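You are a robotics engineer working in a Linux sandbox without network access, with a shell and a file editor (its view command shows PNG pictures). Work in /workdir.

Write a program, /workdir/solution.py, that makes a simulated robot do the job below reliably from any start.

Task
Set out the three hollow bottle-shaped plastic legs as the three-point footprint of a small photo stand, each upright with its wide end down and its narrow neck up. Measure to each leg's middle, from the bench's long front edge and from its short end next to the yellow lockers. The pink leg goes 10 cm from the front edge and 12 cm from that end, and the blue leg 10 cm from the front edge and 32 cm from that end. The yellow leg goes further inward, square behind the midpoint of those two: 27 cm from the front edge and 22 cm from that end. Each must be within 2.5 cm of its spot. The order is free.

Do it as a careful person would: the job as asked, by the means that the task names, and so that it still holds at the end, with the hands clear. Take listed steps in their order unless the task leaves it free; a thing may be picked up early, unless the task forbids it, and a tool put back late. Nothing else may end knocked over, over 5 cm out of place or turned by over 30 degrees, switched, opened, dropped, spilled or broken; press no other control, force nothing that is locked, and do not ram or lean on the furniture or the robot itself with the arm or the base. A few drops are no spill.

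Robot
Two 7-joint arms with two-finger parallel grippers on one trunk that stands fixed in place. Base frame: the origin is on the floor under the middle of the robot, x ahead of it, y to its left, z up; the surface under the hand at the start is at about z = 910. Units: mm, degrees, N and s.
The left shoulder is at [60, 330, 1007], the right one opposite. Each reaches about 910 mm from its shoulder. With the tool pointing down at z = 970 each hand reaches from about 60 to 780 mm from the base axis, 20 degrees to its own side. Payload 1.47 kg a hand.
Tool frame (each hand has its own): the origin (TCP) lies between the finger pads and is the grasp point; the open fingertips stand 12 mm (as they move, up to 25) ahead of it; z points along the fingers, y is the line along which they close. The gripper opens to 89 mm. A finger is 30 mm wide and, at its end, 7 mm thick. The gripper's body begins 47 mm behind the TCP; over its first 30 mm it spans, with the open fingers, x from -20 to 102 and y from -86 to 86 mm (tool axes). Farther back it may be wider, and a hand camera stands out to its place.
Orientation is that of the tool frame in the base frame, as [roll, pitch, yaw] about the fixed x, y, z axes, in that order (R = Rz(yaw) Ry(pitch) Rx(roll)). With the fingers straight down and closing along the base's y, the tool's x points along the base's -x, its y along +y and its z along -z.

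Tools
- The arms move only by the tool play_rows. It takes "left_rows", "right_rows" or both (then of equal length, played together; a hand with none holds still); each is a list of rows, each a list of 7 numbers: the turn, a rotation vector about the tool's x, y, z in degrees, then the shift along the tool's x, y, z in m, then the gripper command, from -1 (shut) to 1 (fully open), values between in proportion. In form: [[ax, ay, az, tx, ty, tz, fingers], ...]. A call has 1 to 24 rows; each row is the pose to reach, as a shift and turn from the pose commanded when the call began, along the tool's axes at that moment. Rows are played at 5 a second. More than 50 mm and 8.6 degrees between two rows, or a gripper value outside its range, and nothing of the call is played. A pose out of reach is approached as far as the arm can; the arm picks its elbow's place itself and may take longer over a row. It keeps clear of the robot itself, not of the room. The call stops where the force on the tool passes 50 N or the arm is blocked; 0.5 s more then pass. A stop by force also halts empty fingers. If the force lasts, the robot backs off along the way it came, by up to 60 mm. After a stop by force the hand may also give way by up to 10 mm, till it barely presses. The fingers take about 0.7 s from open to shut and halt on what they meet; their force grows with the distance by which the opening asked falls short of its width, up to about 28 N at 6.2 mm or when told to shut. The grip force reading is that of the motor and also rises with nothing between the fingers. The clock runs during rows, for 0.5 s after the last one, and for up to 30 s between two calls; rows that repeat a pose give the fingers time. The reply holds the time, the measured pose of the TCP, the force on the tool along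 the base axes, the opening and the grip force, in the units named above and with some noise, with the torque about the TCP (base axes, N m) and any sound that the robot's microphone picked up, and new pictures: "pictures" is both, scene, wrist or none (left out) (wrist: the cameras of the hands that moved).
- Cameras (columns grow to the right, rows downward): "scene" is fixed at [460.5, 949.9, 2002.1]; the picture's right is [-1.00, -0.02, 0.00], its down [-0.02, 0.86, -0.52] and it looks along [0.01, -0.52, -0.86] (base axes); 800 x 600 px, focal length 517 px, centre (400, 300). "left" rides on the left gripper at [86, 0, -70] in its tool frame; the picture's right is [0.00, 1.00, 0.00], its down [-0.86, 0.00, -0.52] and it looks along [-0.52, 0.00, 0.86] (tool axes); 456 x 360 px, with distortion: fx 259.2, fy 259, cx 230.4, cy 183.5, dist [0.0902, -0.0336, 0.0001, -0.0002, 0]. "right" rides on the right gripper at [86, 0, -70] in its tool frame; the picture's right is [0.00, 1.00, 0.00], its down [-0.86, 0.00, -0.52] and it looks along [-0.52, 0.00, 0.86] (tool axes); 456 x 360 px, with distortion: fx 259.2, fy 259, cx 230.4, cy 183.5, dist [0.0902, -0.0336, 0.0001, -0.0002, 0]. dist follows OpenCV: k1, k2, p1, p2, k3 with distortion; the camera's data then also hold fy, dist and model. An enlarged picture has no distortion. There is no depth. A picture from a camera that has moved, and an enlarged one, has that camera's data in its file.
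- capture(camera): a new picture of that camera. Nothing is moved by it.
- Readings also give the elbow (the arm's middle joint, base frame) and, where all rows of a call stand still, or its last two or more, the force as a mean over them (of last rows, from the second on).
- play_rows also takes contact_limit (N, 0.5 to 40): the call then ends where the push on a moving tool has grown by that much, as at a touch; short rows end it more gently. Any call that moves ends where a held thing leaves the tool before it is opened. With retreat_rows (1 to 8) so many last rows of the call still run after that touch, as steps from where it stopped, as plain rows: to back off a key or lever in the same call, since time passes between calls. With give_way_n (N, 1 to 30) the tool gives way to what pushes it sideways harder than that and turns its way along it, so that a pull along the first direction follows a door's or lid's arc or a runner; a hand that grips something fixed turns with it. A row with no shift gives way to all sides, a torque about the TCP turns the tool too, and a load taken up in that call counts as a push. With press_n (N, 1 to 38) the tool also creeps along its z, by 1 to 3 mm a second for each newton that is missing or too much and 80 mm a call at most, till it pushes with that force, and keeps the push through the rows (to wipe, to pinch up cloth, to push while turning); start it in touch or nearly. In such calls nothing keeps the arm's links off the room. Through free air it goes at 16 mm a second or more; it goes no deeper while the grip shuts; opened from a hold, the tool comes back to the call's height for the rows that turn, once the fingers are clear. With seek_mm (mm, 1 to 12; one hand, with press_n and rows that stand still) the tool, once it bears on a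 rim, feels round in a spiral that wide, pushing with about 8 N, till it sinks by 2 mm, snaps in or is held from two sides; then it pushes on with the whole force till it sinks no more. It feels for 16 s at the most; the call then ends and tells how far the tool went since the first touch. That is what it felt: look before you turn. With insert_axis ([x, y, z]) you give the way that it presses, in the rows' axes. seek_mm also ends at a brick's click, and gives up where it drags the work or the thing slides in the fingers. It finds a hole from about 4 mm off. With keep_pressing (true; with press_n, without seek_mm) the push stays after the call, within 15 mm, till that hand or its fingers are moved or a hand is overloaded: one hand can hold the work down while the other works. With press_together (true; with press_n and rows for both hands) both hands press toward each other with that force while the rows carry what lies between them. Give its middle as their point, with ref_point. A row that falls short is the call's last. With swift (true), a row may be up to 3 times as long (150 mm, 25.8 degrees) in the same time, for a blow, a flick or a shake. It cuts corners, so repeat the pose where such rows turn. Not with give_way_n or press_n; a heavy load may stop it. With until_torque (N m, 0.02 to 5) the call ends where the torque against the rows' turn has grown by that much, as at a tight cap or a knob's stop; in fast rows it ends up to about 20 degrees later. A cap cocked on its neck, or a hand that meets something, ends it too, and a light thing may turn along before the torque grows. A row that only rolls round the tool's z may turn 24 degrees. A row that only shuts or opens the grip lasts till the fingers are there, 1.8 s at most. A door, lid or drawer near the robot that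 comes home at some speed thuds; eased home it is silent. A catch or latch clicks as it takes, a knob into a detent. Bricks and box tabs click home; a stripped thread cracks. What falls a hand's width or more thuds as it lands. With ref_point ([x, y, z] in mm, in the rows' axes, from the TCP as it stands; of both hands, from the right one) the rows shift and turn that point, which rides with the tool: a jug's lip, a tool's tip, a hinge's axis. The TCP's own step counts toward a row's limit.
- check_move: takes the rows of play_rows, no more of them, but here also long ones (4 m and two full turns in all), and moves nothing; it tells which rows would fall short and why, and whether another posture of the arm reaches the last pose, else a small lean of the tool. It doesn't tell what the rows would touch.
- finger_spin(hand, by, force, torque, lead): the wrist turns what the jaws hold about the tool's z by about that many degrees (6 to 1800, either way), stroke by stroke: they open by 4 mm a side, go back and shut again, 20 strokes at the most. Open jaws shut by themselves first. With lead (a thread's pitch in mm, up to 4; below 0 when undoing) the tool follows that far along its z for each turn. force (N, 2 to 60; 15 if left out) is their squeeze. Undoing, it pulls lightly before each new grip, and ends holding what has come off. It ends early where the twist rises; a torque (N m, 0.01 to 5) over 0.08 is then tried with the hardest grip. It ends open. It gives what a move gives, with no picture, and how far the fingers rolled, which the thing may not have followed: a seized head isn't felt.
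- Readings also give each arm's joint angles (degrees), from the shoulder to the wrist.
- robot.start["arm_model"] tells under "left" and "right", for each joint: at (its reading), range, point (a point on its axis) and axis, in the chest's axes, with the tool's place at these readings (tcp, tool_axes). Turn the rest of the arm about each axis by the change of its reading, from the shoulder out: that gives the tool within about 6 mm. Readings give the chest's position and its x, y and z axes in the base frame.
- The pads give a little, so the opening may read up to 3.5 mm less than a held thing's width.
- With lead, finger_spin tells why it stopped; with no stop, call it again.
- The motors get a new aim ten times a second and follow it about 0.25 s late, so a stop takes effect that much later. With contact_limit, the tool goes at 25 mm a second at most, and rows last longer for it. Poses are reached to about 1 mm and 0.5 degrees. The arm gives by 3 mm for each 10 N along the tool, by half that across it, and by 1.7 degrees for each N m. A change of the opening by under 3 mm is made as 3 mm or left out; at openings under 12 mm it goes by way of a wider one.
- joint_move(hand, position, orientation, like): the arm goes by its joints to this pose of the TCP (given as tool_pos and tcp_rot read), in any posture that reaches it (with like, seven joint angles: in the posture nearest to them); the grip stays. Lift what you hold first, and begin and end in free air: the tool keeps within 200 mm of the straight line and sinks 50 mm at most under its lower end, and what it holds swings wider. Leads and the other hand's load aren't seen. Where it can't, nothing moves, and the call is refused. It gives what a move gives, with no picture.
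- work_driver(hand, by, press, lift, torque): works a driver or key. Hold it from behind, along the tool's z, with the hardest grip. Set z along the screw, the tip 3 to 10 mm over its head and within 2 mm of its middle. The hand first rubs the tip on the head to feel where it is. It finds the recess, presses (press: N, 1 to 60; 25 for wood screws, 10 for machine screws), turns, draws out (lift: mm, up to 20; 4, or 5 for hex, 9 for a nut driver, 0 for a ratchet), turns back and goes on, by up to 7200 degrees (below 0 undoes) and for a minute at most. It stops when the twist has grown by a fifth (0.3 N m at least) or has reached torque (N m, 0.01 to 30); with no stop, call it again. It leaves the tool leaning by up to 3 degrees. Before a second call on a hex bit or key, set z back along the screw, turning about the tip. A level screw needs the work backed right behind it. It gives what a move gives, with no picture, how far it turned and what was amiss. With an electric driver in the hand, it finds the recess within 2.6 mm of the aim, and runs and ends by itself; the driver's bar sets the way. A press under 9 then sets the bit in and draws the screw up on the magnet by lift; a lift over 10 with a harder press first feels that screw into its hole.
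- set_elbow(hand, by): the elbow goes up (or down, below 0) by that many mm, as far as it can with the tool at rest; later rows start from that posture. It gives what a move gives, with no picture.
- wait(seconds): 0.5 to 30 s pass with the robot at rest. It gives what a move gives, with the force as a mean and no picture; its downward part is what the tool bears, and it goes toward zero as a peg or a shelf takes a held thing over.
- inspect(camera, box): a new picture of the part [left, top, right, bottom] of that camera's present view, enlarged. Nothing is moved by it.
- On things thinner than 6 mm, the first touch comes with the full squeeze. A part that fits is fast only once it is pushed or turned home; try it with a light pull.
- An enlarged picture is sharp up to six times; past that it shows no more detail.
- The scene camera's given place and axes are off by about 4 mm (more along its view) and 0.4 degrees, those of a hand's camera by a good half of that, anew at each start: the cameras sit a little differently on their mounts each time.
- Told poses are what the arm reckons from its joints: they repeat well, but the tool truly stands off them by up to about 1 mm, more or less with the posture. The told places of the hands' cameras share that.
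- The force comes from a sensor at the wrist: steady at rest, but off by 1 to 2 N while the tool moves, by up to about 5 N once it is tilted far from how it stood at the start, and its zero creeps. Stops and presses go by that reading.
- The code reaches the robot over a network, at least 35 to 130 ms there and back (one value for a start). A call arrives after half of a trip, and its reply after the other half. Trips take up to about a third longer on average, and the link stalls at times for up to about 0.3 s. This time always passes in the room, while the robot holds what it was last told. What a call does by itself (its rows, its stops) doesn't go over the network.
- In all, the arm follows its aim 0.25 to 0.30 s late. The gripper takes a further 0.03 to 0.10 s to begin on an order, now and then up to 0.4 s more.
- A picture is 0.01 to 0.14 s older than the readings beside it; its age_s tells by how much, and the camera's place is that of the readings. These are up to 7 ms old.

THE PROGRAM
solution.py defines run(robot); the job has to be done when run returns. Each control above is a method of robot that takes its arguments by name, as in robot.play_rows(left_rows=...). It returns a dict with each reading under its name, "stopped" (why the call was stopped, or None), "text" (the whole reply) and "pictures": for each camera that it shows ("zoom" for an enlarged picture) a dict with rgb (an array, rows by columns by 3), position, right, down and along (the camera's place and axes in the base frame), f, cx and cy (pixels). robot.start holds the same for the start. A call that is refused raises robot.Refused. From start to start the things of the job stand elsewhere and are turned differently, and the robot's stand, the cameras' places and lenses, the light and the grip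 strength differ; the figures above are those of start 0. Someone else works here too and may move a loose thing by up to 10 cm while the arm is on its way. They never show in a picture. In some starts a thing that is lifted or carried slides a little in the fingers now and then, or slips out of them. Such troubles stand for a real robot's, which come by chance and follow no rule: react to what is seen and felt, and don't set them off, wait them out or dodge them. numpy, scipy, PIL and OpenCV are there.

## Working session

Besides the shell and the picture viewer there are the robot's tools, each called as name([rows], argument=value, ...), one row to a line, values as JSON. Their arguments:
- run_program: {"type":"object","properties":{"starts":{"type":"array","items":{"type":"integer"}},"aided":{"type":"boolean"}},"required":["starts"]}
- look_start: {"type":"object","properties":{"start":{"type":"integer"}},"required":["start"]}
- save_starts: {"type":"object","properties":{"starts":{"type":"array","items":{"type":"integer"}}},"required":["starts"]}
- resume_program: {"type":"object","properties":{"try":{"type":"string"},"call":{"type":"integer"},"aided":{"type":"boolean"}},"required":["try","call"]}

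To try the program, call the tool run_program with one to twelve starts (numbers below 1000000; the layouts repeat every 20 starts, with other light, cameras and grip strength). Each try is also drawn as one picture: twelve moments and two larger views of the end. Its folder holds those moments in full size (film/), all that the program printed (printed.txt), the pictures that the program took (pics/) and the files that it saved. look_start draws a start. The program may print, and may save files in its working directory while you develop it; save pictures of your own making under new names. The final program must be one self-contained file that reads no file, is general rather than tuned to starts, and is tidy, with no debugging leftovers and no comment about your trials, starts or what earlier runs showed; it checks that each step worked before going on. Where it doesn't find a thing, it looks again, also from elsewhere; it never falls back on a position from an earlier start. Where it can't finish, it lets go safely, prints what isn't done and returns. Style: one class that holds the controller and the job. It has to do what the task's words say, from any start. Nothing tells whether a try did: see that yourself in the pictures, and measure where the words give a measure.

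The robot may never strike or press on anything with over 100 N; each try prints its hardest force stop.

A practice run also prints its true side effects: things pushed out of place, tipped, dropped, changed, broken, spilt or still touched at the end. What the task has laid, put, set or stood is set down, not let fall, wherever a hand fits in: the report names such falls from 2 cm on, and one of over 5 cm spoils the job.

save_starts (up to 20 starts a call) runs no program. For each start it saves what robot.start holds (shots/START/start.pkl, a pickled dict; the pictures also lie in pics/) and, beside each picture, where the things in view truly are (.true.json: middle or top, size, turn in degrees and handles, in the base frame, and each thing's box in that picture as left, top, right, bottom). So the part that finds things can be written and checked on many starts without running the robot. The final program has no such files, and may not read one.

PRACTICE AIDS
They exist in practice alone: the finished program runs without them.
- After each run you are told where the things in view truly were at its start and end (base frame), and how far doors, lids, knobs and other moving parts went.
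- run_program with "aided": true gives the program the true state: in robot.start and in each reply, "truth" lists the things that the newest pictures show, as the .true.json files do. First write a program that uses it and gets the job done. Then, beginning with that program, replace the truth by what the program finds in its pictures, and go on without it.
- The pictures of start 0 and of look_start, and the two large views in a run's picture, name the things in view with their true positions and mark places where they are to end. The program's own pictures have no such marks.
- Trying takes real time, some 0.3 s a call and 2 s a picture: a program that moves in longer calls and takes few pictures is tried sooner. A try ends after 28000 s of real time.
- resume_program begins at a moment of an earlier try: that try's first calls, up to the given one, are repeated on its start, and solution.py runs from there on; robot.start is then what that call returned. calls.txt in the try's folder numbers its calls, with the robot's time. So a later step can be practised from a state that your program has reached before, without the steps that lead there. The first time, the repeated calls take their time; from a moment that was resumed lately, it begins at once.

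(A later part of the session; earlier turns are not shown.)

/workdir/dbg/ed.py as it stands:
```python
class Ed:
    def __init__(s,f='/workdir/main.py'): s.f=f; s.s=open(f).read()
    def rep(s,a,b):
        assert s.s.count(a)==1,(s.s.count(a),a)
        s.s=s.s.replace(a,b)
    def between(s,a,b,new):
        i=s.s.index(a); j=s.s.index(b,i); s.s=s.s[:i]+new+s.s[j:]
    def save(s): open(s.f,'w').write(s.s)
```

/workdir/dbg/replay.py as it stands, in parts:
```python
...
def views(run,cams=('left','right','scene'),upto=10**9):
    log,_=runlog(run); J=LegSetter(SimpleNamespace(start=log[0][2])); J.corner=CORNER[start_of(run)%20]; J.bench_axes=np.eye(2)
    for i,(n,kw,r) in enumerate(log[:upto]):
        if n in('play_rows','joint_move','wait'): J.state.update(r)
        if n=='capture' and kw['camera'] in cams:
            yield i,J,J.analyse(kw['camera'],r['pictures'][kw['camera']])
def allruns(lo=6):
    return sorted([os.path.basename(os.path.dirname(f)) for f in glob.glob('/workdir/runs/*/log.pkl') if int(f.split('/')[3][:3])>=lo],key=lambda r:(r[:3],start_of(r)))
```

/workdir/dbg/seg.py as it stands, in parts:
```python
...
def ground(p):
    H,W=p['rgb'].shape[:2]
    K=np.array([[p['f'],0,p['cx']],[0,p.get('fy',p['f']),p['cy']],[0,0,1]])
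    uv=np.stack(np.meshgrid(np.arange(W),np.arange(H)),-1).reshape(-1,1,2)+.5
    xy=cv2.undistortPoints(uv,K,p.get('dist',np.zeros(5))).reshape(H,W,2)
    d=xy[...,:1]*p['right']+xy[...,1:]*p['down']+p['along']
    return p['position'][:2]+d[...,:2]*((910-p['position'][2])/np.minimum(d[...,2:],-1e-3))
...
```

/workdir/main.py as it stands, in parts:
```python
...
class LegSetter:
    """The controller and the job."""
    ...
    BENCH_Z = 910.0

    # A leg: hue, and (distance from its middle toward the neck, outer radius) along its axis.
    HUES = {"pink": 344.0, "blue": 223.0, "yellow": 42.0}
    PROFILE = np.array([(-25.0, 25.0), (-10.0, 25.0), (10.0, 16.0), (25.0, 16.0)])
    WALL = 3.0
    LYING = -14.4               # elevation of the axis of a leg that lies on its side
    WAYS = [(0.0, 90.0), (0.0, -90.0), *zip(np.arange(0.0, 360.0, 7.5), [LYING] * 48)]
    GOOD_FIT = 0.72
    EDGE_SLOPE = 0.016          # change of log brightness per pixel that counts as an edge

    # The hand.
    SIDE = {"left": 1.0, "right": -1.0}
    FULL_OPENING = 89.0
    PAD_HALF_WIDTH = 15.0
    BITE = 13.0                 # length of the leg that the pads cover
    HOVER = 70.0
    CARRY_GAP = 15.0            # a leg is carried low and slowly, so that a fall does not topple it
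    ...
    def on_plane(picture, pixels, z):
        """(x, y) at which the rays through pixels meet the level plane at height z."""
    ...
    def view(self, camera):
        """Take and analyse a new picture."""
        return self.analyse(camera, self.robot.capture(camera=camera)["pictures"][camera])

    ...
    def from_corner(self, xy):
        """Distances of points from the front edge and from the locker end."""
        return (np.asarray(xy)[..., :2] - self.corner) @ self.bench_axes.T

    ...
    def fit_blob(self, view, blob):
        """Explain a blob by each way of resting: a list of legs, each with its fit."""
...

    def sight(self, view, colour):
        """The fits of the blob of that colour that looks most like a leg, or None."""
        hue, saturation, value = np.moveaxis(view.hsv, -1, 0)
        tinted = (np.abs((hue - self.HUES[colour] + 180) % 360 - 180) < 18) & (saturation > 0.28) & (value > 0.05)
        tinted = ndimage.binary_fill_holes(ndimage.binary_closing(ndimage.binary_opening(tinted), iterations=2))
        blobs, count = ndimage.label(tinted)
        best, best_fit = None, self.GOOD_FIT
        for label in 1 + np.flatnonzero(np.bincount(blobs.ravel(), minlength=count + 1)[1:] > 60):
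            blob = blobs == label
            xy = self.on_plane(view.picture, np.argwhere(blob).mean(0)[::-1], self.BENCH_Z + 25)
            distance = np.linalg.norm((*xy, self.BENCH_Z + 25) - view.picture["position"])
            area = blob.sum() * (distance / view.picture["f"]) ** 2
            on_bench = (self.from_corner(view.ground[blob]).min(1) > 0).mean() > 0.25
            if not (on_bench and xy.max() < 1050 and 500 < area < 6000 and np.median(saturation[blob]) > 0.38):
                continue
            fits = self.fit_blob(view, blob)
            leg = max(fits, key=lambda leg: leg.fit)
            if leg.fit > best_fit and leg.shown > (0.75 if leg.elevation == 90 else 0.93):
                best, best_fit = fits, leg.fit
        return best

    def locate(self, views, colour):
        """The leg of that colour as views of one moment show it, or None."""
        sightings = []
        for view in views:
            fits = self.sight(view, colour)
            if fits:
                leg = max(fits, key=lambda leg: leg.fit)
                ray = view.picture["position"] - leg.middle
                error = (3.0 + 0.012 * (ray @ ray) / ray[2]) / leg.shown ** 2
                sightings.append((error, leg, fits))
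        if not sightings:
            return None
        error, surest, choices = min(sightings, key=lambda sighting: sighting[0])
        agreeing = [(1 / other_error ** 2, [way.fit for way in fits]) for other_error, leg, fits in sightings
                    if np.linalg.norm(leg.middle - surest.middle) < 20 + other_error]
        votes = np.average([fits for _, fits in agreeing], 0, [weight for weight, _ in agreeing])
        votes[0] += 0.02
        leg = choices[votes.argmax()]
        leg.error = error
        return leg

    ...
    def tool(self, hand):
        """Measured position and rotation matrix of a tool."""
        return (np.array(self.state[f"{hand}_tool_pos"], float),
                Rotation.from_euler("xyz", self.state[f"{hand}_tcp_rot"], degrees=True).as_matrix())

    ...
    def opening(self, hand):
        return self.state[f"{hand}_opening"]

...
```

run_program(starts=[2,8], aided=true)

```text
start 2: the program ran to its end; ended at 138 s after 116 calls; force stops 0; side effects: none; picture: runs/010_start2/film.png
truly, at the start (base frame, mm): pink pipe reducer middle [587.0, -158.0, 935.0], turned -123.0 degrees; packing bench top top [630.0, 300.0, 910.0], turned 90.0 degrees; blue pipe reducer middle [481.0, 384.0, 935.0], turned 30.0 degrees; yellow pipe reducer middle [523.0, 135.0, 935.0], turned -98.0 degrees
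truly, at the end (base frame, mm): pink pipe reducer middle [432.0, -181.0, 935.0], turned -123.0 degrees; packing bench top top [630.0, 300.0, 910.0], turned 90.0 degrees; blue pipe reducer middle [429.0, 19.0, 935.0], turned 0.0 degrees; yellow pipe reducer middle [608.0, -78.0, 935.0], turned -125.0 degrees; marker pen middle [450.0, 550.0, 919.0], turned 90.0 degrees; kit cabinet reducer drawer middle [787.0, 464.0, 1093.0], slid to 0.0 (shut 0.0, open 156.0); dispatch box middle [760.0, 600.0, 1276.0], turned 90.0 degrees; second left locker bank door middle [508.0, -801.0, 1141.0], turned to 0.0 degrees (shut 0.0, open 105.0); kit cabinet axle bearing drawer middle [787.0, 464.0, 1015.0], slid to 0.0 (shut 0.0, open 156.0); kit cabinet pawn drawer middle [787.0, 600.0, 1171.0], slid to 0.0 (shut 0.0, open 156.0)
truly, parts that move: kit cabinet reducer drawer slides from 0 (shut) to 156 (open) mm: 0 at the start, 0 to 0 on the way, 0 at the end; kit cabinet axle bearing drawer slides from 0 (shut) to 156 (open) mm: 0 at the start, 0 to 0 on the way, 0 at the end; kit cabinet pawn drawer slides from 0 (shut) to 156 (open) mm: 0 at the start, 0 to 0 on the way, 0 at the end; second left locker bank door turns from 0 (shut) to 105 (open) degrees: 0 at the start, 0 to 0 on the way, 0 at the end; kit cabinet cap drawer slides from 0 (shut) to 156 (open) mm: 0 at the start, 0 to 0 on the way, 0 at the end; kit cabinet house drawer slides from 0 (shut) to 156 (open) mm: 0 at the start, 0 to 0 on the way, 0 at the end; kit cabinet box drawer slides from 0 (shut) to 156 (open) mm: 0 at the start, 0 to 0 on the way, 0 at the end; kit cabinet tyre drawer slides from 0 (shut) to 156 (open) mm: 0 at the start, 0 to 0 on the way, 0 at the end
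hook: the yellow leg is no longer where it was
Done: the pink leg stands 101 mm from the front edge and 118 mm from the end.
Done: the blue leg stands 98 mm from the front edge and 319 mm from the end.
Done: the yellow leg stands 278 mm from the front edge and 220 mm from the end.

start 8: the program ran to its end; ended at 134 s after 112 calls; force stops 0; side effects: none; picture: runs/010_start8/film.png
truly, at the start (base frame, mm): pink pipe reducer middle [538.0, -102.0, 935.0], turned -138.0 degrees; packing bench top top [630.0, 250.0, 910.0], turned 90.0 degrees; blue pipe reducer middle [506.0, 135.0, 935.0], turned 53.0 degrees; yellow pipe reducer middle [597.0, -240.0, 935.0], turned -140.0 degrees; tape dispenser middle [750.0, 180.0, 946.0], turned -110.0 degrees
truly, at the end (base frame, mm): pink pipe reducer middle [430.0, -231.0, 935.0], turned -153.0 degrees; packing bench top top [630.0, 250.0, 910.0], turned 90.0 degrees; blue pipe reducer middle [422.0, -38.0, 935.0], turned 87.0 degrees; yellow pipe reducer middle [599.0, -130.0, 935.0], turned -141.0 degrees; marker pen middle [450.0, 500.0, 919.0], turned 90.0 degrees; kit cabinet rook drawer middle [787.0, 414.0, 1171.0], slid to 0.0 (shut 0.0, open 156.0); green model house middle [725.0, 526.0, 1022.0], turned 97.0 degrees; dispatch box middle [760.0, 550.0, 1276.0], turned 90.0 degrees; kit cabinet reducer drawer middle [787.0, 414.0, 1093.0], slid to 0.0 (shut 0.0, open 156.0); kit cabinet pawn drawer middle [787.0, 550.0, 1171.0], slid to 0.0 (shut 0.0, open 156.0); packing list middle [500.0, 700.0, 910.0], its own corners [[611.0, 636.0, 910.0], [598.0, 783.0, 910.0], [389.0, 765.0, 911.0], [402.0, 617.0, 911.0]], 100% lying open; kit cabinet box drawer middle [787.0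, 550.0, 1093.0], slid to 0.0 (shut 0.0, open 156.0); kit cabinet axle bearing drawer middle [787.0, 414.0, 1015.0], slid to 0.0 (shut 0.0, open 156.0)
truly, parts that move: kit cabinet rook drawer slides from 0 (shut) to 156 (open) mm: 0 at the start, 0 to 0 on the way, 0 at the end; kit cabinet reducer drawer slides from 0 (shut) to 156 (open) mm: 0 at the start, 0 to 0 on the way, 0 at the end; kit cabinet pawn drawer slides from 0 (shut) to 156 (open) mm: 0 at the start, 0 to 0 on the way, 0 at the end; kit cabinet box drawer slides from 0 (shut) to 156 (open) mm: 0 at the start, 0 to 0 on the way, 0 at the end; kit cabinet axle bearing drawer slides from 0 (shut) to 156 (open) mm: 0 at the start, 0 to 0 on the way, 0 at the end; kit cabinet cap drawer slides from 0 (shut) to 156 (open) mm: 0 at the start, 0 to 0 on the way, 0 at the end
Setback: the blue leg is not seen where it was set down.
Done: the pink leg stands 100 mm from the front edge and 119 mm from the end.
Done: the blue leg stands 91 mm from the front edge and 312 mm from the end.
Done: the yellow leg stands 269 mm from the front edge and 219 mm from the end.
```

```bash
cd /workdir && for s in 2 8; do echo == $s; grep -A26 "^LAY" runs/010_start$s/notes.txt | cut -c1-170; done
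```

```text
== 2
LAY yellow turn -24
[13] look ('right',) pink? [587.3, -160.9] el90 e7 blue? [481.0, 382.3] el90 e8 yellow [523.1, 133.1] el90 e6 (0.2s)
[14] plan yellow right pick [516, 126, 971, 45, 45] release [531, -88, 960, -15, -30] approach 5 carry 5 (0.1s)
[16] feel_down None None (0.0s)
[18] look ('right', 'scene') pink [587.3, -160.9] el90 e7 blue [481.0, 382.3] el90 e8 yellow [581.4, 123.0] el90 e5 (0.5s)
[19] recover yellow (0.0s)
[23] look ('left', 'right', 'scene') pink [587.3, -160.9] el90 e7 blue [480.5, 381.8] el90 e8 yellow [581.4, 123.0] el90 e5 (0.7s)
[24] plan yellow right pick [574, 116, 971, 45, 45] release [531, -88, 960, -15, -30] approach 5 carry 5 (0.1s)
[26] look ('right',) pink? [587.3, -160.9] el90 e7 blue? [480.5, 381.8] el90 e8 yellow [583.1, 122.6] el90 e6 (0.1s)
[27] plan yellow right pick [576, 116, 971, 45, 45] release [531, -88, 960, -15, -30] approach 5 carry 5 (0.1s)
[29] feel_down None None (0.0s)
[31] look ('right', 'scene') pink? [587.3, -160.9] el90 e7 blue [480.5, 381.8] el90 e8 yellow [583.7, 122.5] el90 e5 (0.4s)
[32] set_jaws ('right', 0.0) -> 31.7 (0.0s)
[38] look ('right', 'scene') pink? [587.3, -160.9] el90 e7 blue [480.5, 381.8] el90 e8 yellow? [583.7, 122.5] el90 e5 (0.4s)
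[39] feel_down 7.912776137044261 stopped in row 8 (right hand): the force on the tool changed by as much as was asked; the commanded pose now lies on the row's line, as f
[40] set_jaws ('right', np.float64(64.0)) -> 63.7 (0.0s)
[42] look ('right',) pink? [587.3, -160.9] el90 e7 blue? [480.5, 381.8] el90 e8 yellow [510.7, -84.6] el-14 e6 (0.2s)
LAID
[46] look ('left', 'right', 'scene') pink [587.3, -160.9] el90 e7 blue [480.4, 381.6] el90 e8 yellow [510.7, -84.6] el-14 e6 (0.6s)
[47] plan blue left pick [480, 382, 971, 0, 0] release [430, 18, 971, -30, 0] approach 5 carry 5 (0.1s)
[49] look ('left',) pink? [587.3, -160.9] el90 e7 blue [482.3, 382.4] el90 e6 yellow? [510.7, -84.6] el-14 e6 (0.1s)
[50] plan blue left pick [482, 382, 971, 0, 0] release [430, 18, 971, -30, 0] approach 5 carry 5 (0.1s)
[52] feel_down None None (0.0s)
[54] look ('left', 'scene') pink [587.3, -160.9] el90 e7 blue [481.1, 382.4] el90 e5 yellow [510.7, -84.6] el-14 e6 (0.4s)
[55] set_jaws ('left', 0.0) -> 32.0 (0.0s)
[61] look ('left', 'scene') pink [587.3, -160.9] el90 e7 blue? [481.1, 382.4] el90 e5 yellow [510.7, -84.6] el-14 e6 (0.4s)
[62] feel_down 8.709744164815902 stopped in row 7 (left hand): the force on the tool changed by as much as was asked; the commanded pose now lies on the row's line, as fa
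== 8
LAY blue turn 76
[13] look ('right',) pink? [538.3, -103.9] el90 e7 blue? [506.4, 138.5] el90 einf yellow? [597.1, -241.5] el90 e8 (0.1s)
[16] look ('scene', 'left', 'right') pink [538.3, -103.9] el90 e7 blue [506.2, 139.0] el90 e10 yellow? [597.1, -241.5] el90 e8 (0.6s)
[17] plan blue right pick [499, 132, 971, 45, 45] release [448, -9, 960, 75, -30] approach 5 carry 5 (0.1s)
[19] feel_down None None (0.0s)
[21] look ('right', 'scene') pink? [538.3, -103.9] el90 e7 blue? [506.2, 139.0] el90 e10 yellow [597.1, -241.5] el90 e8 (0.5s)
[22] set_jaws ('right', 0.0) -> 32.0 (0.0s)
[27] look ('right', 'scene') pink [538.3, -103.9] el90 e7 blue? [506.2, 139.0] el90 e10 yellow [597.1, -241.5] el90 e8 (0.4s)
[28] feel_down 4.912776137044261 stopped in row 8 (right hand): the force on the tool changed by as much as was asked; the commanded pose now lies on the row's line, as f
[29] set_jaws ('right', np.float64(64.0)) -> 63.5 (0.0s)
[31] look ('right',) pink [539.0, -104.1] el90 e9 yellow [597.1, -241.5] el90 e8 blue [451.2, -38.1] el-14 e6 (0.2s)
LAID
[33] take_rest_posture ('right',) [-19.4 -48.9  -8.8 133.6  29.8  67.5 -56.7] (0.0s)
[36] look ('left', 'right', 'scene') pink [538.0, -103.8] el90 e11 yellow [596.8, -241.7] el90 e9 blue [451.2, -38.1] el-14 e6 (0.7s)
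[37] plan pink right pick [538, -104, 971, 30, 0] release [431, -231, 971, 15, 0] approach 5 carry 5 (0.1s)
[39] look ('right',) pink [539.8, -103.3] el90 e6 yellow [597.9, -239.8] el90 e9 blue? [451.2, -38.1] el-14 e6 (0.2s)
[40] plan pink right pick [540, -103, 971, 30, 0] release [431, -231, 971, 15, 0] approach 5 carry 5 (0.1s)
[42] feel_down None None (0.0s)
[44] look ('right', 'scene') pink [539.7, -102.8] el90 e5 yellow? [597.9, -239.8] el90 e9 blue? [451.2, -38.1] el-14 e6 (0.5s)
[45] set_jaws ('right', 0.0) -> 32.0 (0.0s)
[50] look ('right', 'scene') pink? [539.7, -102.8] el90 e5 yellow [597.9, -239.8] el90 e9 blue? [451.2, -38.1] el-14 e6 (0.3s)
[51] feel_down 8.109744164815993 stopped in row 8 (right hand): the force on the tool changed by as much as was asked; the commanded pose now lies on the row's line, as f
[52] set_jaws ('right', np.float64(64.0)) -> 63.5 (0.0s)
[54] look ('right',) yellow? [597.9, -239.8] el90 e9 blue? [451.2, -38.1] el-14 e6 pink [430.6, -232.2] el90 e6 (0.1s)
[58] look ('left', 'right', 'scene') yellow [596.8, -241.3] el90 e9 blue [451.2, -38.1] el-14 e6 pink [430.6, -232.2] el90 e6 (0.6s)
[59] plan yellow right pick [597, -241, 971, 15, 0] release [600, -131, 971, 15, 0] approach 5 carry 5 (0.1s)
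[61] look ('right',) yellow [598.5, -241.3] el90 e6 blue? [451.2, -38.1] el-14 e6 pink [430.6, -232.2] el90 e6 (0.2s)
```

```bash
cd /workdir && for s in 2 8; do echo == $s; tail -16 runs/010_start$s/notes.txt | cut -c1-150 | head -16; done;  grep -n "plan yellow" runs/010_start2/notes.txt | cut -c1-150
```

```text
== 2
[84] feel_down 7.609744164815993 stopped in row 8 (right hand): the force on the tool changed by as much as was asked; the commanded pose now lies on 
[85] set_jaws ('right', np.float64(64.0)) -> 63.7 (0.0s)
[87] look ('right',) yellow? [510.7, -84.6] el-14 e6 blue? [430.6, 17.1] el90 e6 pink [431.9, -183.5] el90 e6 (0.2s)
[91] look ('left', 'right', 'scene') yellow [510.7, -84.6] el-14 e6 blue [430.6, 17.1] el90 e6 pink [431.9, -183.5] el90 e6 (0.7s)
[92] plan yellow right pick [540, -92, 941, -15, -15] release [594, -83, 972, 15, 70] approach 5 carry 5 (0.1s)
[94] look ('right',) yellow [509.0, -84.4] el-14 e6 blue [430.6, 17.1] el90 e6 pink [431.9, -183.5] el90 e6 (0.2s)
[95] plan yellow right pick [538, -92, 941, -15, -15] release [594, -83, 972, 15, 70] approach 5 carry 5 (0.1s)
[97] feel_down None None (0.0s)
[99] look ('right', 'scene') yellow [507.7, -84.0] el-14 e8 blue [430.6, 17.1] el90 e6 pink [431.9, -183.5] el90 e6 (0.5s)
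[100] set_jaws ('right', 0.0) -> 31.7 (0.0s)
[105] look ('right', 'scene') yellow? [507.7, -84.0] el-14 e8 blue [430.6, 17.1] el90 e6 pink [431.9, -183.5] el90 e6 (0.4s)
[106] feel_down 6.308076048660041 stopped in row 8 (right hand): the force on the tool changed by as much as was asked; the commanded pose now lies on
[107] set_jaws ('right', np.float64(64.0)) -> 64.3 (0.0s)
[109] look ('right',) blue? [430.6, 17.1] el90 e6 pink? [431.9, -183.5] el90 e6 yellow [607.2, -80.9] el90 e6 (0.1s)
[111] take_rest_posture ('right',) [-19.4 -49.1  -8.6 133.8  29.7  67.2 -56.6] (0.0s)
[115] look ('right', 'left', 'scene') pink [431.4, -183.9] el90 e8 blue [427.7, 16.8] el90 e8 yellow [607.9, -81.0] el90 e7 (0.7s)
== 8
[81] plan blue right pick [459, -9, 941, 75, -15] release [425, -36, 972, 45, 70] approach 5 carry 5 (0.1s)
[83] look ('right',) blue [451.3, -36.8] el-14 e6 pink [430.6, -232.2] el90 e6 yellow [600.7, -132.6] el90 e6 (0.2s)
[84] plan blue right pick [459, -8, 941, 75, -15] release [425, -36, 972, 45, 70] approach 5 carry 5 (0.1s)
[86] feel_down None None (0.0s)
[88] look ('right', 'scene') blue [450.6, -38.3] el-14 e8 pink? [430.6, -232.2] el90 e6 yellow [600.7, -132.6] el90 e6 (0.4s)
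[89] set_jaws ('right', 0.0) -> 32.0 (0.0s)
[94] look ('right', 'scene') blue? [450.6, -38.3] el-14 e8 pink? [430.6, -232.2] el90 e6 yellow [600.7, -132.6] el90 e6 (0.3s)
[95] feel_down 8.40807604865995 stopped in row 8 (right hand): the force on the tool changed by as much as was asked; the commanded pose now lies on t
[96] set_jaws ('right', np.float64(64.0)) -> 63.5 (0.0s)
[98] look ('right',) pink? [430.6, -232.2] el90 e6 yellow? [600.7, -132.6] el90 e6 (0.1s)
[98] recover blue (0.0s)
[100] take_rest_posture ('right',) [-19.1 -49.   -9.  133.6  29.8  67.4 -56.8] (0.0s)
[103] look ('left', 'right', 'scene') pink [430.6, -232.2] el90 e6 yellow [600.7, -132.6] el90 e6 blue [421.8, -42.2] el90 e12 (0.6s)
[104] plan blue left pick [422, -42, 971, -45, 0] release [430, -31, 971, -45, 0] approach 5 carry 5 (0.1s)
[106] look ('left',) pink? [430.6, -232.2] el90 e6 yellow? [600.7, -132.6] el90 e6 blue [421.9, -36.9] el90 e6 (0.1s)
[111] look ('right', 'left', 'scene') pink [430.3, -232.0] el90 e8 blue [421.5, -39.0] el90 e7 yellow [599.1, -132.0] el90 e7 (0.7s)
6:[11] plan yellow right pick [516, 126, 971, 45, 45] release [531, -88, 960, -15, -30] approach 5 carry 5 (0.1s)
9:[14] plan yellow right pick [516, 126, 971, 45, 45] release [531, -88, 960, -15, -30] approach 5 carry 5 (0.1s)
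14:[24] plan yellow right pick [574, 116, 971, 45, 45] release [531, -88, 960, -15, -30] approach 5 carry 5 (0.1s)
16:[27] plan yellow right pick [576, 116, 971, 45, 45] release [531, -88, 960, -15, -30] approach 5 carry 5 (0.1s)
48:[92] plan yellow right pick [540, -92, 941, -15, -15] release [594, -83, 972, 15, 70] approach 5 carry 5 (0.1s)
50:[95] plan yellow right pick [538, -92, 941, -15, -15] release [594, -83, 972, 15, 70] approach 5 carry 5 (0.1s)
```

```bash
cd /workdir && cat > dbg/why.py <<'E'
import sys; sys.path.insert(0,'/workdir/dbg')
from replay import *
from scipy import ndimage
A=[];B=[]
for a in sys.argv[1:]:
    run,idx,c=a.split(':'); idx=list(map(int,idx.split(',')))
    for i,J,v in views(run,upto=max(idx)+1):
        if i not in idx: continue
        fb=LegSetter.fit_blob; rec=[]
        def spy(view,blob):
            f=fb(J,view,blob); rec.append((blob,f)); return f
        J.fit_blob=spy; J.sight(v,c)
        im=v.picture['rgb'][...,::-1].copy(); m=im.copy()
        hue,s,val=np.moveaxis(v.hsv,-1,0); t=(np.abs((hue-J.HUES[c]+180)%360-180)<18)&(s>.28)&(val>.05); m[t]=(0,255,0)
        for blob,f in rec:
            l=max(f,key=lambda l:l.fit); print(run,i,l.middle,l.elevation,'fit %.2f up %.2f shown %.2f'%(l.fit,f[0].fit,l.shown))
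            m[blob&~t]=(0,255,255)
        lab,n=ndimage.label(t)
        if n:
            big=lab==1+np.bincount(lab.ravel())[1:].argmax(); y,x=np.argwhere(big).mean(0); print('  sat',np.percentile(s[big],[10,50,90]),'val',np.percentile(val[big],[10,50,90]))
            S=max(50,int(np.ptp(np.argwhere(big),axis=0).max()*1.6))
            A.append(cv2.resize(cv2.getRectSubPix(im,(S,S),(x,y)),(220,220))); B.append(cv2.resize(cv2.getRectSubPix(m,(S,S),(x,y)),(220,220)))
cv2.imwrite('/workdir/dbg/z.png',np.vstack([np.hstack(A),np.hstack(B)]))
E
python dbg/why.py 010_start8:13,20,98:blue 008_start14:42:blue 009_start23:17:pink 009_start23:37:yellow
```

```text
  sat [0.31 0.4  0.6 ] val [0.39 0.64 0.85]
  sat [0.31 0.53 0.64] val [0.24 0.37 0.53]
  sat [0.35 0.38 0.41] val [0.37 0.43 0.46]
008_start14 42 [490.98  33.18 931.73] -14.4 fit 0.72 up 0.63 shown 1.00
008_start14 42 [975.53 274.51 931.73] -14.4 fit 0.30 up 0.26 shown 1.00
  sat [0.3  0.36 0.4 ] val [0.22 0.27 0.42]
009_start23 17 [575.83 -44.52 935.  ] 90.0 fit 0.73 up 0.73 shown 1.00
  sat [0.39 0.6  0.77] val [0.31 0.62 0.95]
009_start23 37 [490.88 120.39 935.  ] 90.0 fit 0.75 up 0.75 shown 1.00
  sat [0.38 0.66 0.82] val [0.22 0.56 0.73]
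```

View /workdir/dbg/z.png

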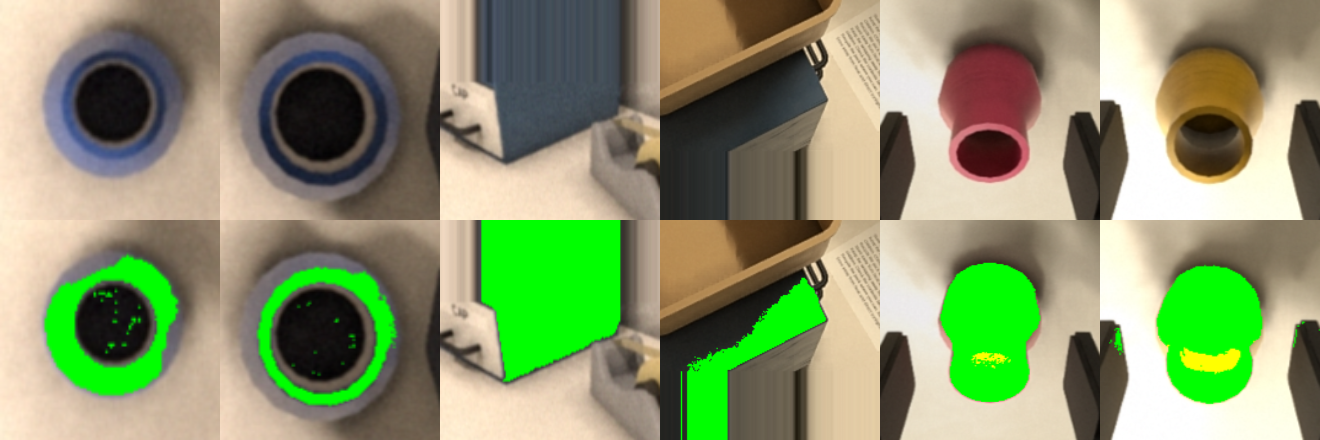

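```bash
cd /workdir && python - <<'E'
import sys; sys.path.insert(0,'dbg')
from ed import Ed
e=Ed()
e.between('''    def sight(self, view, colour):''','''    def locate(self''','''    def blobs(self, view, colour):
        """Patches of that colour on the bench that are about as large as a leg."""
        hue, saturation, value = np.moveaxis(view.hsv, -1, 0)
        in_hue = (np.abs((hue - self.HUES[colour] + 180) % 360 - 180) < 20) & (value > 0.05)
        for least in self.SATURATIONS:
            tinted = ndimage.binary_closing(ndimage.binary_opening(in_hue & (saturation > least)), iterations=2)
            labels, count = ndimage.label(ndimage.binary_fill_holes(tinted))
            for label in 1 + np.flatnonzero(np.bincount(labels.ravel(), minlength=count + 1)[1:] > 60):
                blob = labels == label
                xy = self.on_plane(view.picture, np.argwhere(blob).mean(0)[::-1], self.BENCH_Z + 25)
                distance = np.linalg.norm((*xy, self.BENCH_Z + 25) - view.picture["position"])
                area = blob.sum() * (distance / view.picture["f"]) ** 2
                on_bench = (self.from_corner(view.ground[blob]).min(1) > 0).mean() > 0.25 and xy.max() < 1050
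                if on_bench and 500 < area < 6000 and np.percentile(saturation[blob], 88) > 0.45:
                    yield blob

    def sight(self, view, colour):
        """The fits of the blob of that colour that looks most like a leg, or None."""
        best, best_fit = None, 0.0
        for blob in self.blobs(view, colour):
            fits = self.fit_blob(view, blob)
            leg = max(fits, key=lambda leg: leg.fit)
            least_fit, least_shown = self.SURE_UPRIGHT if leg.elevation == 90 else self.SURE_FALLEN
            if leg.fit > max(best_fit, least_fit) and leg.shown > least_shown:
                best, best_fit = fits, leg.fit
        return best

''')
e.rep('''    GOOD_FIT = 0.72
''','''    SATURATIONS = (0.3, 0.14)   # a leg's sides pale where they are seen at a grazing angle
    SURE_UPRIGHT, SURE_FALLEN = (0.68, 0.75), (0.76, 0.93)  # least fit, least share in view
''')
e.save()
E
cat > dbg/fp.py <<'E'
import sys; sys.path.insert(0,'/workdir/dbg')
from replay import *
from multiprocessing import Pool
def crop(v,xy,s,txt,txt2):
    im=cv2.resize(cv2.getRectSubPix(v.picture['rgb'][...,::-1].copy(),(s,s),tuple(map(float,xy))),(130,130))
    cv2.putText(im,txt,(2,12),0,.42,(0,0,255),1); cv2.putText(im,txt2,(2,125),0,.42,(0,255,0),1); return im
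def one(run):
    crops=[]; good=[]
    for i,J,v in views(run,upto=118):
        held=[h for h in J.SIDE if J.opening(h)<45]
        for c in J.SPOTS:
            rec=[]
            for blob in J.blobs(v,c):
                f=J.fit_blob(v,blob); l=max(f,key=lambda l:l.fit)
                if held and np.linalg.norm(l.middle[:2]-J.tool(held[0])[0][:2])<70: continue
                if l.fit>.55 and l.shown>.75: rec.append((l.fit,len(rec),l,blob))
            rec.sort(reverse=True); keep=[]
            for fit,_,l,blob in rec:
                if any(np.linalg.norm(l.middle-k.middle)<60 for k in keep): continue
                keep.append(l)
                if l.elevation!=90 or fit<0.75 or len(keep)>1:
                    s=max(40,int(np.ptp(np.argwhere(blob),axis=0).max()*1.8))
                    crops.append((fit,crop(v,np.argwhere(blob).mean(0)[::-1],s,f'{run[1:3]}/{run[9:]}:{i} {c[0]}',f'{l.fit:.2f} {l.elevation:.0f} s{l.shown:.2f}')))
                else: good.append(fit)
    return crops,good
if __name__=='__main__':
    runs=[r for r in allruns() if any(r.startswith(p) for p in sys.argv[1:])]
    R=Pool(2).map(one,runs,1)
    crops=sorted([c for r in R for c in r[0]],key=lambda c:-c[0]); good=[g for r in R for g in r[1]]
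    print(len(good),np.percentile(good,[0,1,5,50]),len(crops))
    ims=[c[1] for c in crops[:90]]
    while len(ims)%10: ims.append(np.zeros_like(ims[0]))
    cv2.imwrite('/workdir/dbg/z.png',np.vstack([np.hstack(ims[i:i+10]) for i in range(0,len(ims),10)]))
E
time OMP_NUM_THREADS=1 python dbg/fp.py 007 008 009 010
```

```text
1448 [0.75 0.81 0.86 0.92] 53
real	2m16.006s
user	4m18.808s
sys	0m2.837s
```

View /workdir/dbg/z.png

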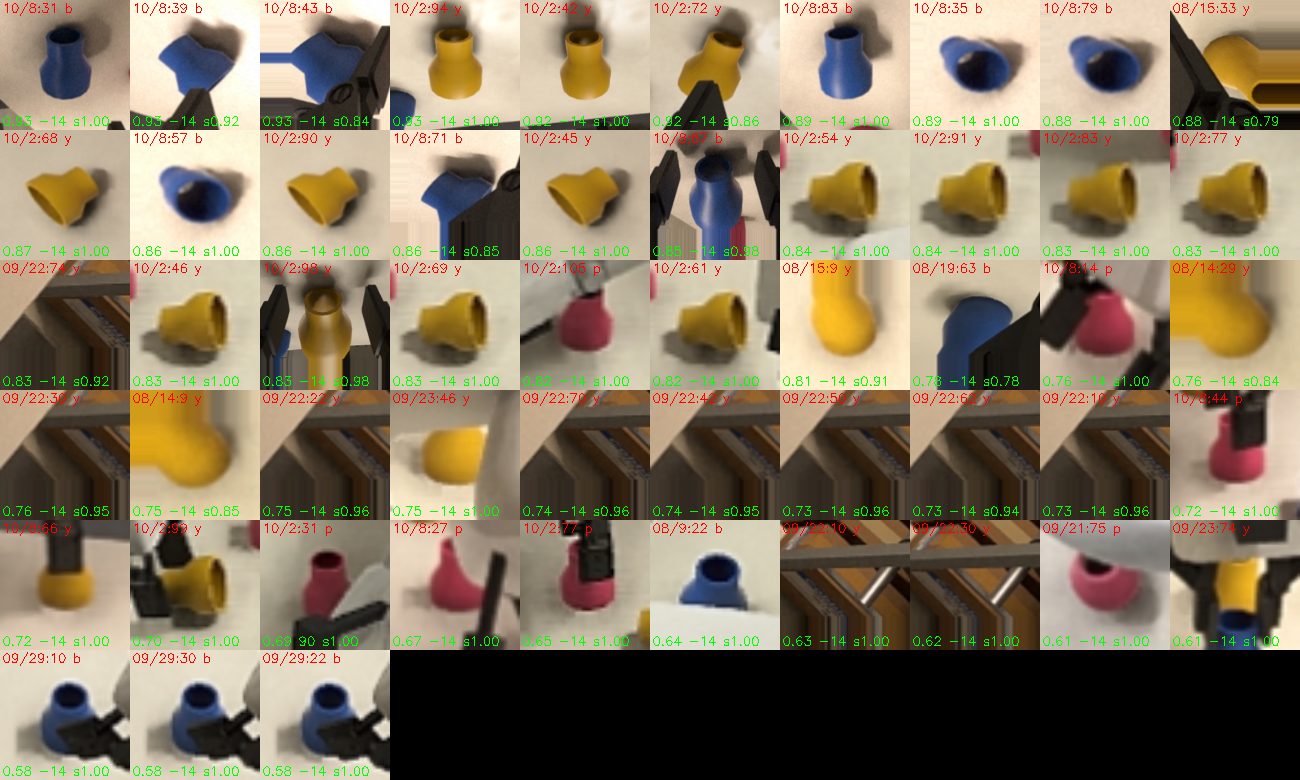

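```bash
cd /workdir && cat > dbg/ring.py <<'E'
import sys; sys.path.insert(0,'/workdir/dbg')
from replay import *
from scipy import ndimage
from multiprocessing import Pool
def one(run):
    out=[]
    for i,J,v in views(run,upto=75):
        J.SATURATIONS=(0.3,0.14)
        for c in J.SPOTS:
            for blob in J.blobs(v,c):
                J.WAYS=LegSetter.WAYS[:1]+LegSetter.WAYS[2::6]
                f=J.fit_blob(v,blob); l=max(f,key=lambda l:l.fit)
                if l.fit<.66 or l.shown<.75: continue
                around=(ndimage.distance_transform_edt(~blob)<np.sqrt(blob.sum()))&~blob&~v.fingers
                out.append((round(float(v.top[around].mean()),2),run,i,v.camera,c,round(float(l.fit),2),l.elevation,l.middle[:2].round().tolist()))
    return out
if __name__=='__main__':
    R=sorted(sum(Pool(2).map(one,[r for r in allruns() if r[:3] in('007','008','009','010')],1),[]))
    print(len(R),np.percentile([r[0] for r in R],[1,2,5,10,50]))
    seen=set()
    for r in R[:110]:
        k=(r[1],r[3],r[4],r[7][0]//30)
        if k not in seen: print(r); seen.add(k)
E
OMP_NUM_THREADS=1 python dbg/ring.py
```

```text
2544 [0.04 0.26 0.47 0.68 0.89]
(0.0, '007_start7', 42, 'scene', 'blue', 0.8, 90.0, [525.0, 188.0])
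(0.0, '008_start14', 22, 'scene', 'pink', 0.89, 90.0, [706.0, 10.0])
(0.0, '008_start16', 35, 'scene', 'blue', 0.88, 90.0, [618.0, 272.0])
(0.0, '008_start17', 35, 'scene', 'blue', 0.89, 90.0, [464.0, 427.0])
(0.0, '008_start19', 22, 'scene', 'blue', 0.85, 90.0, [479.0, 462.0])
(0.0, '008_start19', 22, 'scene', 'pink', 0.89, 90.0, [433.0, 282.0])
(0.0, '009_start23', 30, 'scene', 'pink', 0.86, 90.0, [439.0, -165.0])
(0.0, '009_start29', 42, 'scene', 'yellow', 0.83, 90.0, [605.0, -83.0])
(0.0, '010_start2', 61, 'scene', 'pink', 0.88, 90.0, [583.0, -152.0])
(0.0, '010_start2', 61, 'scene', 'yellow', 0.67, -14.4, [509.0, -67.0])
(0.0, '010_start8', 50, 'scene', 'pink', 0.68, -14.4, [425.0, -236.0])
(0.16, '008_start14', 22, 'scene', 'yellow', 0.93, 90.0, [609.0, 116.0])
(0.16, '009_start30', 57, 'left', 'blue', 0.67, 90.0, [579.0, 326.0])
(0.16, '010_start8', 14, 'scene', 'pink', 0.74, 90.0, [536.0, -99.0])
(0.18, '007_start12', 62, 'scene', 'pink', 0.7, 90.0, [486.0, -220.0])
(0.2, '009_start23', 46, 'scene', 'yellow', 0.75, -14.4, [585.0, -10.0])
(0.24, '007_start8', 42, 'scene', 'pink', 0.81, 90.0, [430.0, -238.0])
(0.26, '010_start8', 21, 'scene', 'blue', 0.71, 90.0, [505.0, 137.0])
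(0.28, '009_start22', 22, 'scene', 'pink', 0.66, -14.4, [429.0, -175.0])
(0.29, '010_start8', 21, 'scene', 'yellow', 0.88, 90.0, [597.0, -244.0])
(0.3, '010_start8', 31, 'right', 'yellow', 0.86, 90.0, [602.0, -252.0])
(0.31, '008_start17', 35, 'scene', 'pink', 0.93, 90.0, [715.0, 87.0])
(0.32, '009_start22', 62, 'scene', 'yellow', 0.67, -14.4, [394.0, 941.0])
(0.32, '009_start29', 62, 'scene', 'pink', 0.71, 90.0, [431.0, -200.0])
(0.36, '007_start8', 22, 'scene', 'yellow', 0.9, 90.0, [595.0, -243.0])
(0.36, '008_start13', 62, 'scene', 'blue', 0.75, 90.0, [470.0, 32.0])
(0.36, '009_start29', 42, 'scene', 'pink', 0.92, 90.0, [634.0, 142.0])
(0.36, '010_start2', 31, 'scene', 'yellow', 0.83, 90.0, [580.0, 132.0])
(0.37, '009_start1', 74, 'scene', 'yellow', 0.67, -14.4, [593.0, -66.0])
(0.38, '008_start9', 42, 'scene', 'blue', 0.78, 90.0, [420.0, 29.0])
(0.39, '008_start14', 42, 'scene', 'pink', 0.72, 90.0, [480.0, -187.0])
(0.4, '008_start14', 62, 'scene', 'yellow', 0.77, 90.0, [652.0, -89.0])
(0.41, '007_start6', 50, 'scene', 'blue', 0.71, -14.4, [357.0, 133.0])
(0.41, '009_start1', 10, 'scene', 'yellow', 0.86, 90.0, [625.0, -243.0])
(0.41, '009_start30', 62, 'scene', 'blue', 0.7, 90.0, [377.0, 22.0])
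(0.42, '008_start14', 42, 'scene', 'pink', 0.75, 90.0, [479.0, -187.0])
(0.44, '009_start21', 17, 'left', 'blue', 0.88, 90.0, [515.0, 186.0])
(0.44, '009_start22', 42, 'scene', 'yellow', 0.74, 90.0, [606.0, -66.0])
(0.45, '007_start5', 42, 'scene', 'pink', 0.68, 90.0, [476.0, -210.0])
(0.45, '008_start19', 17, 'right', 'yellow', 0.94, 90.0, [416.0, -221.0])
```

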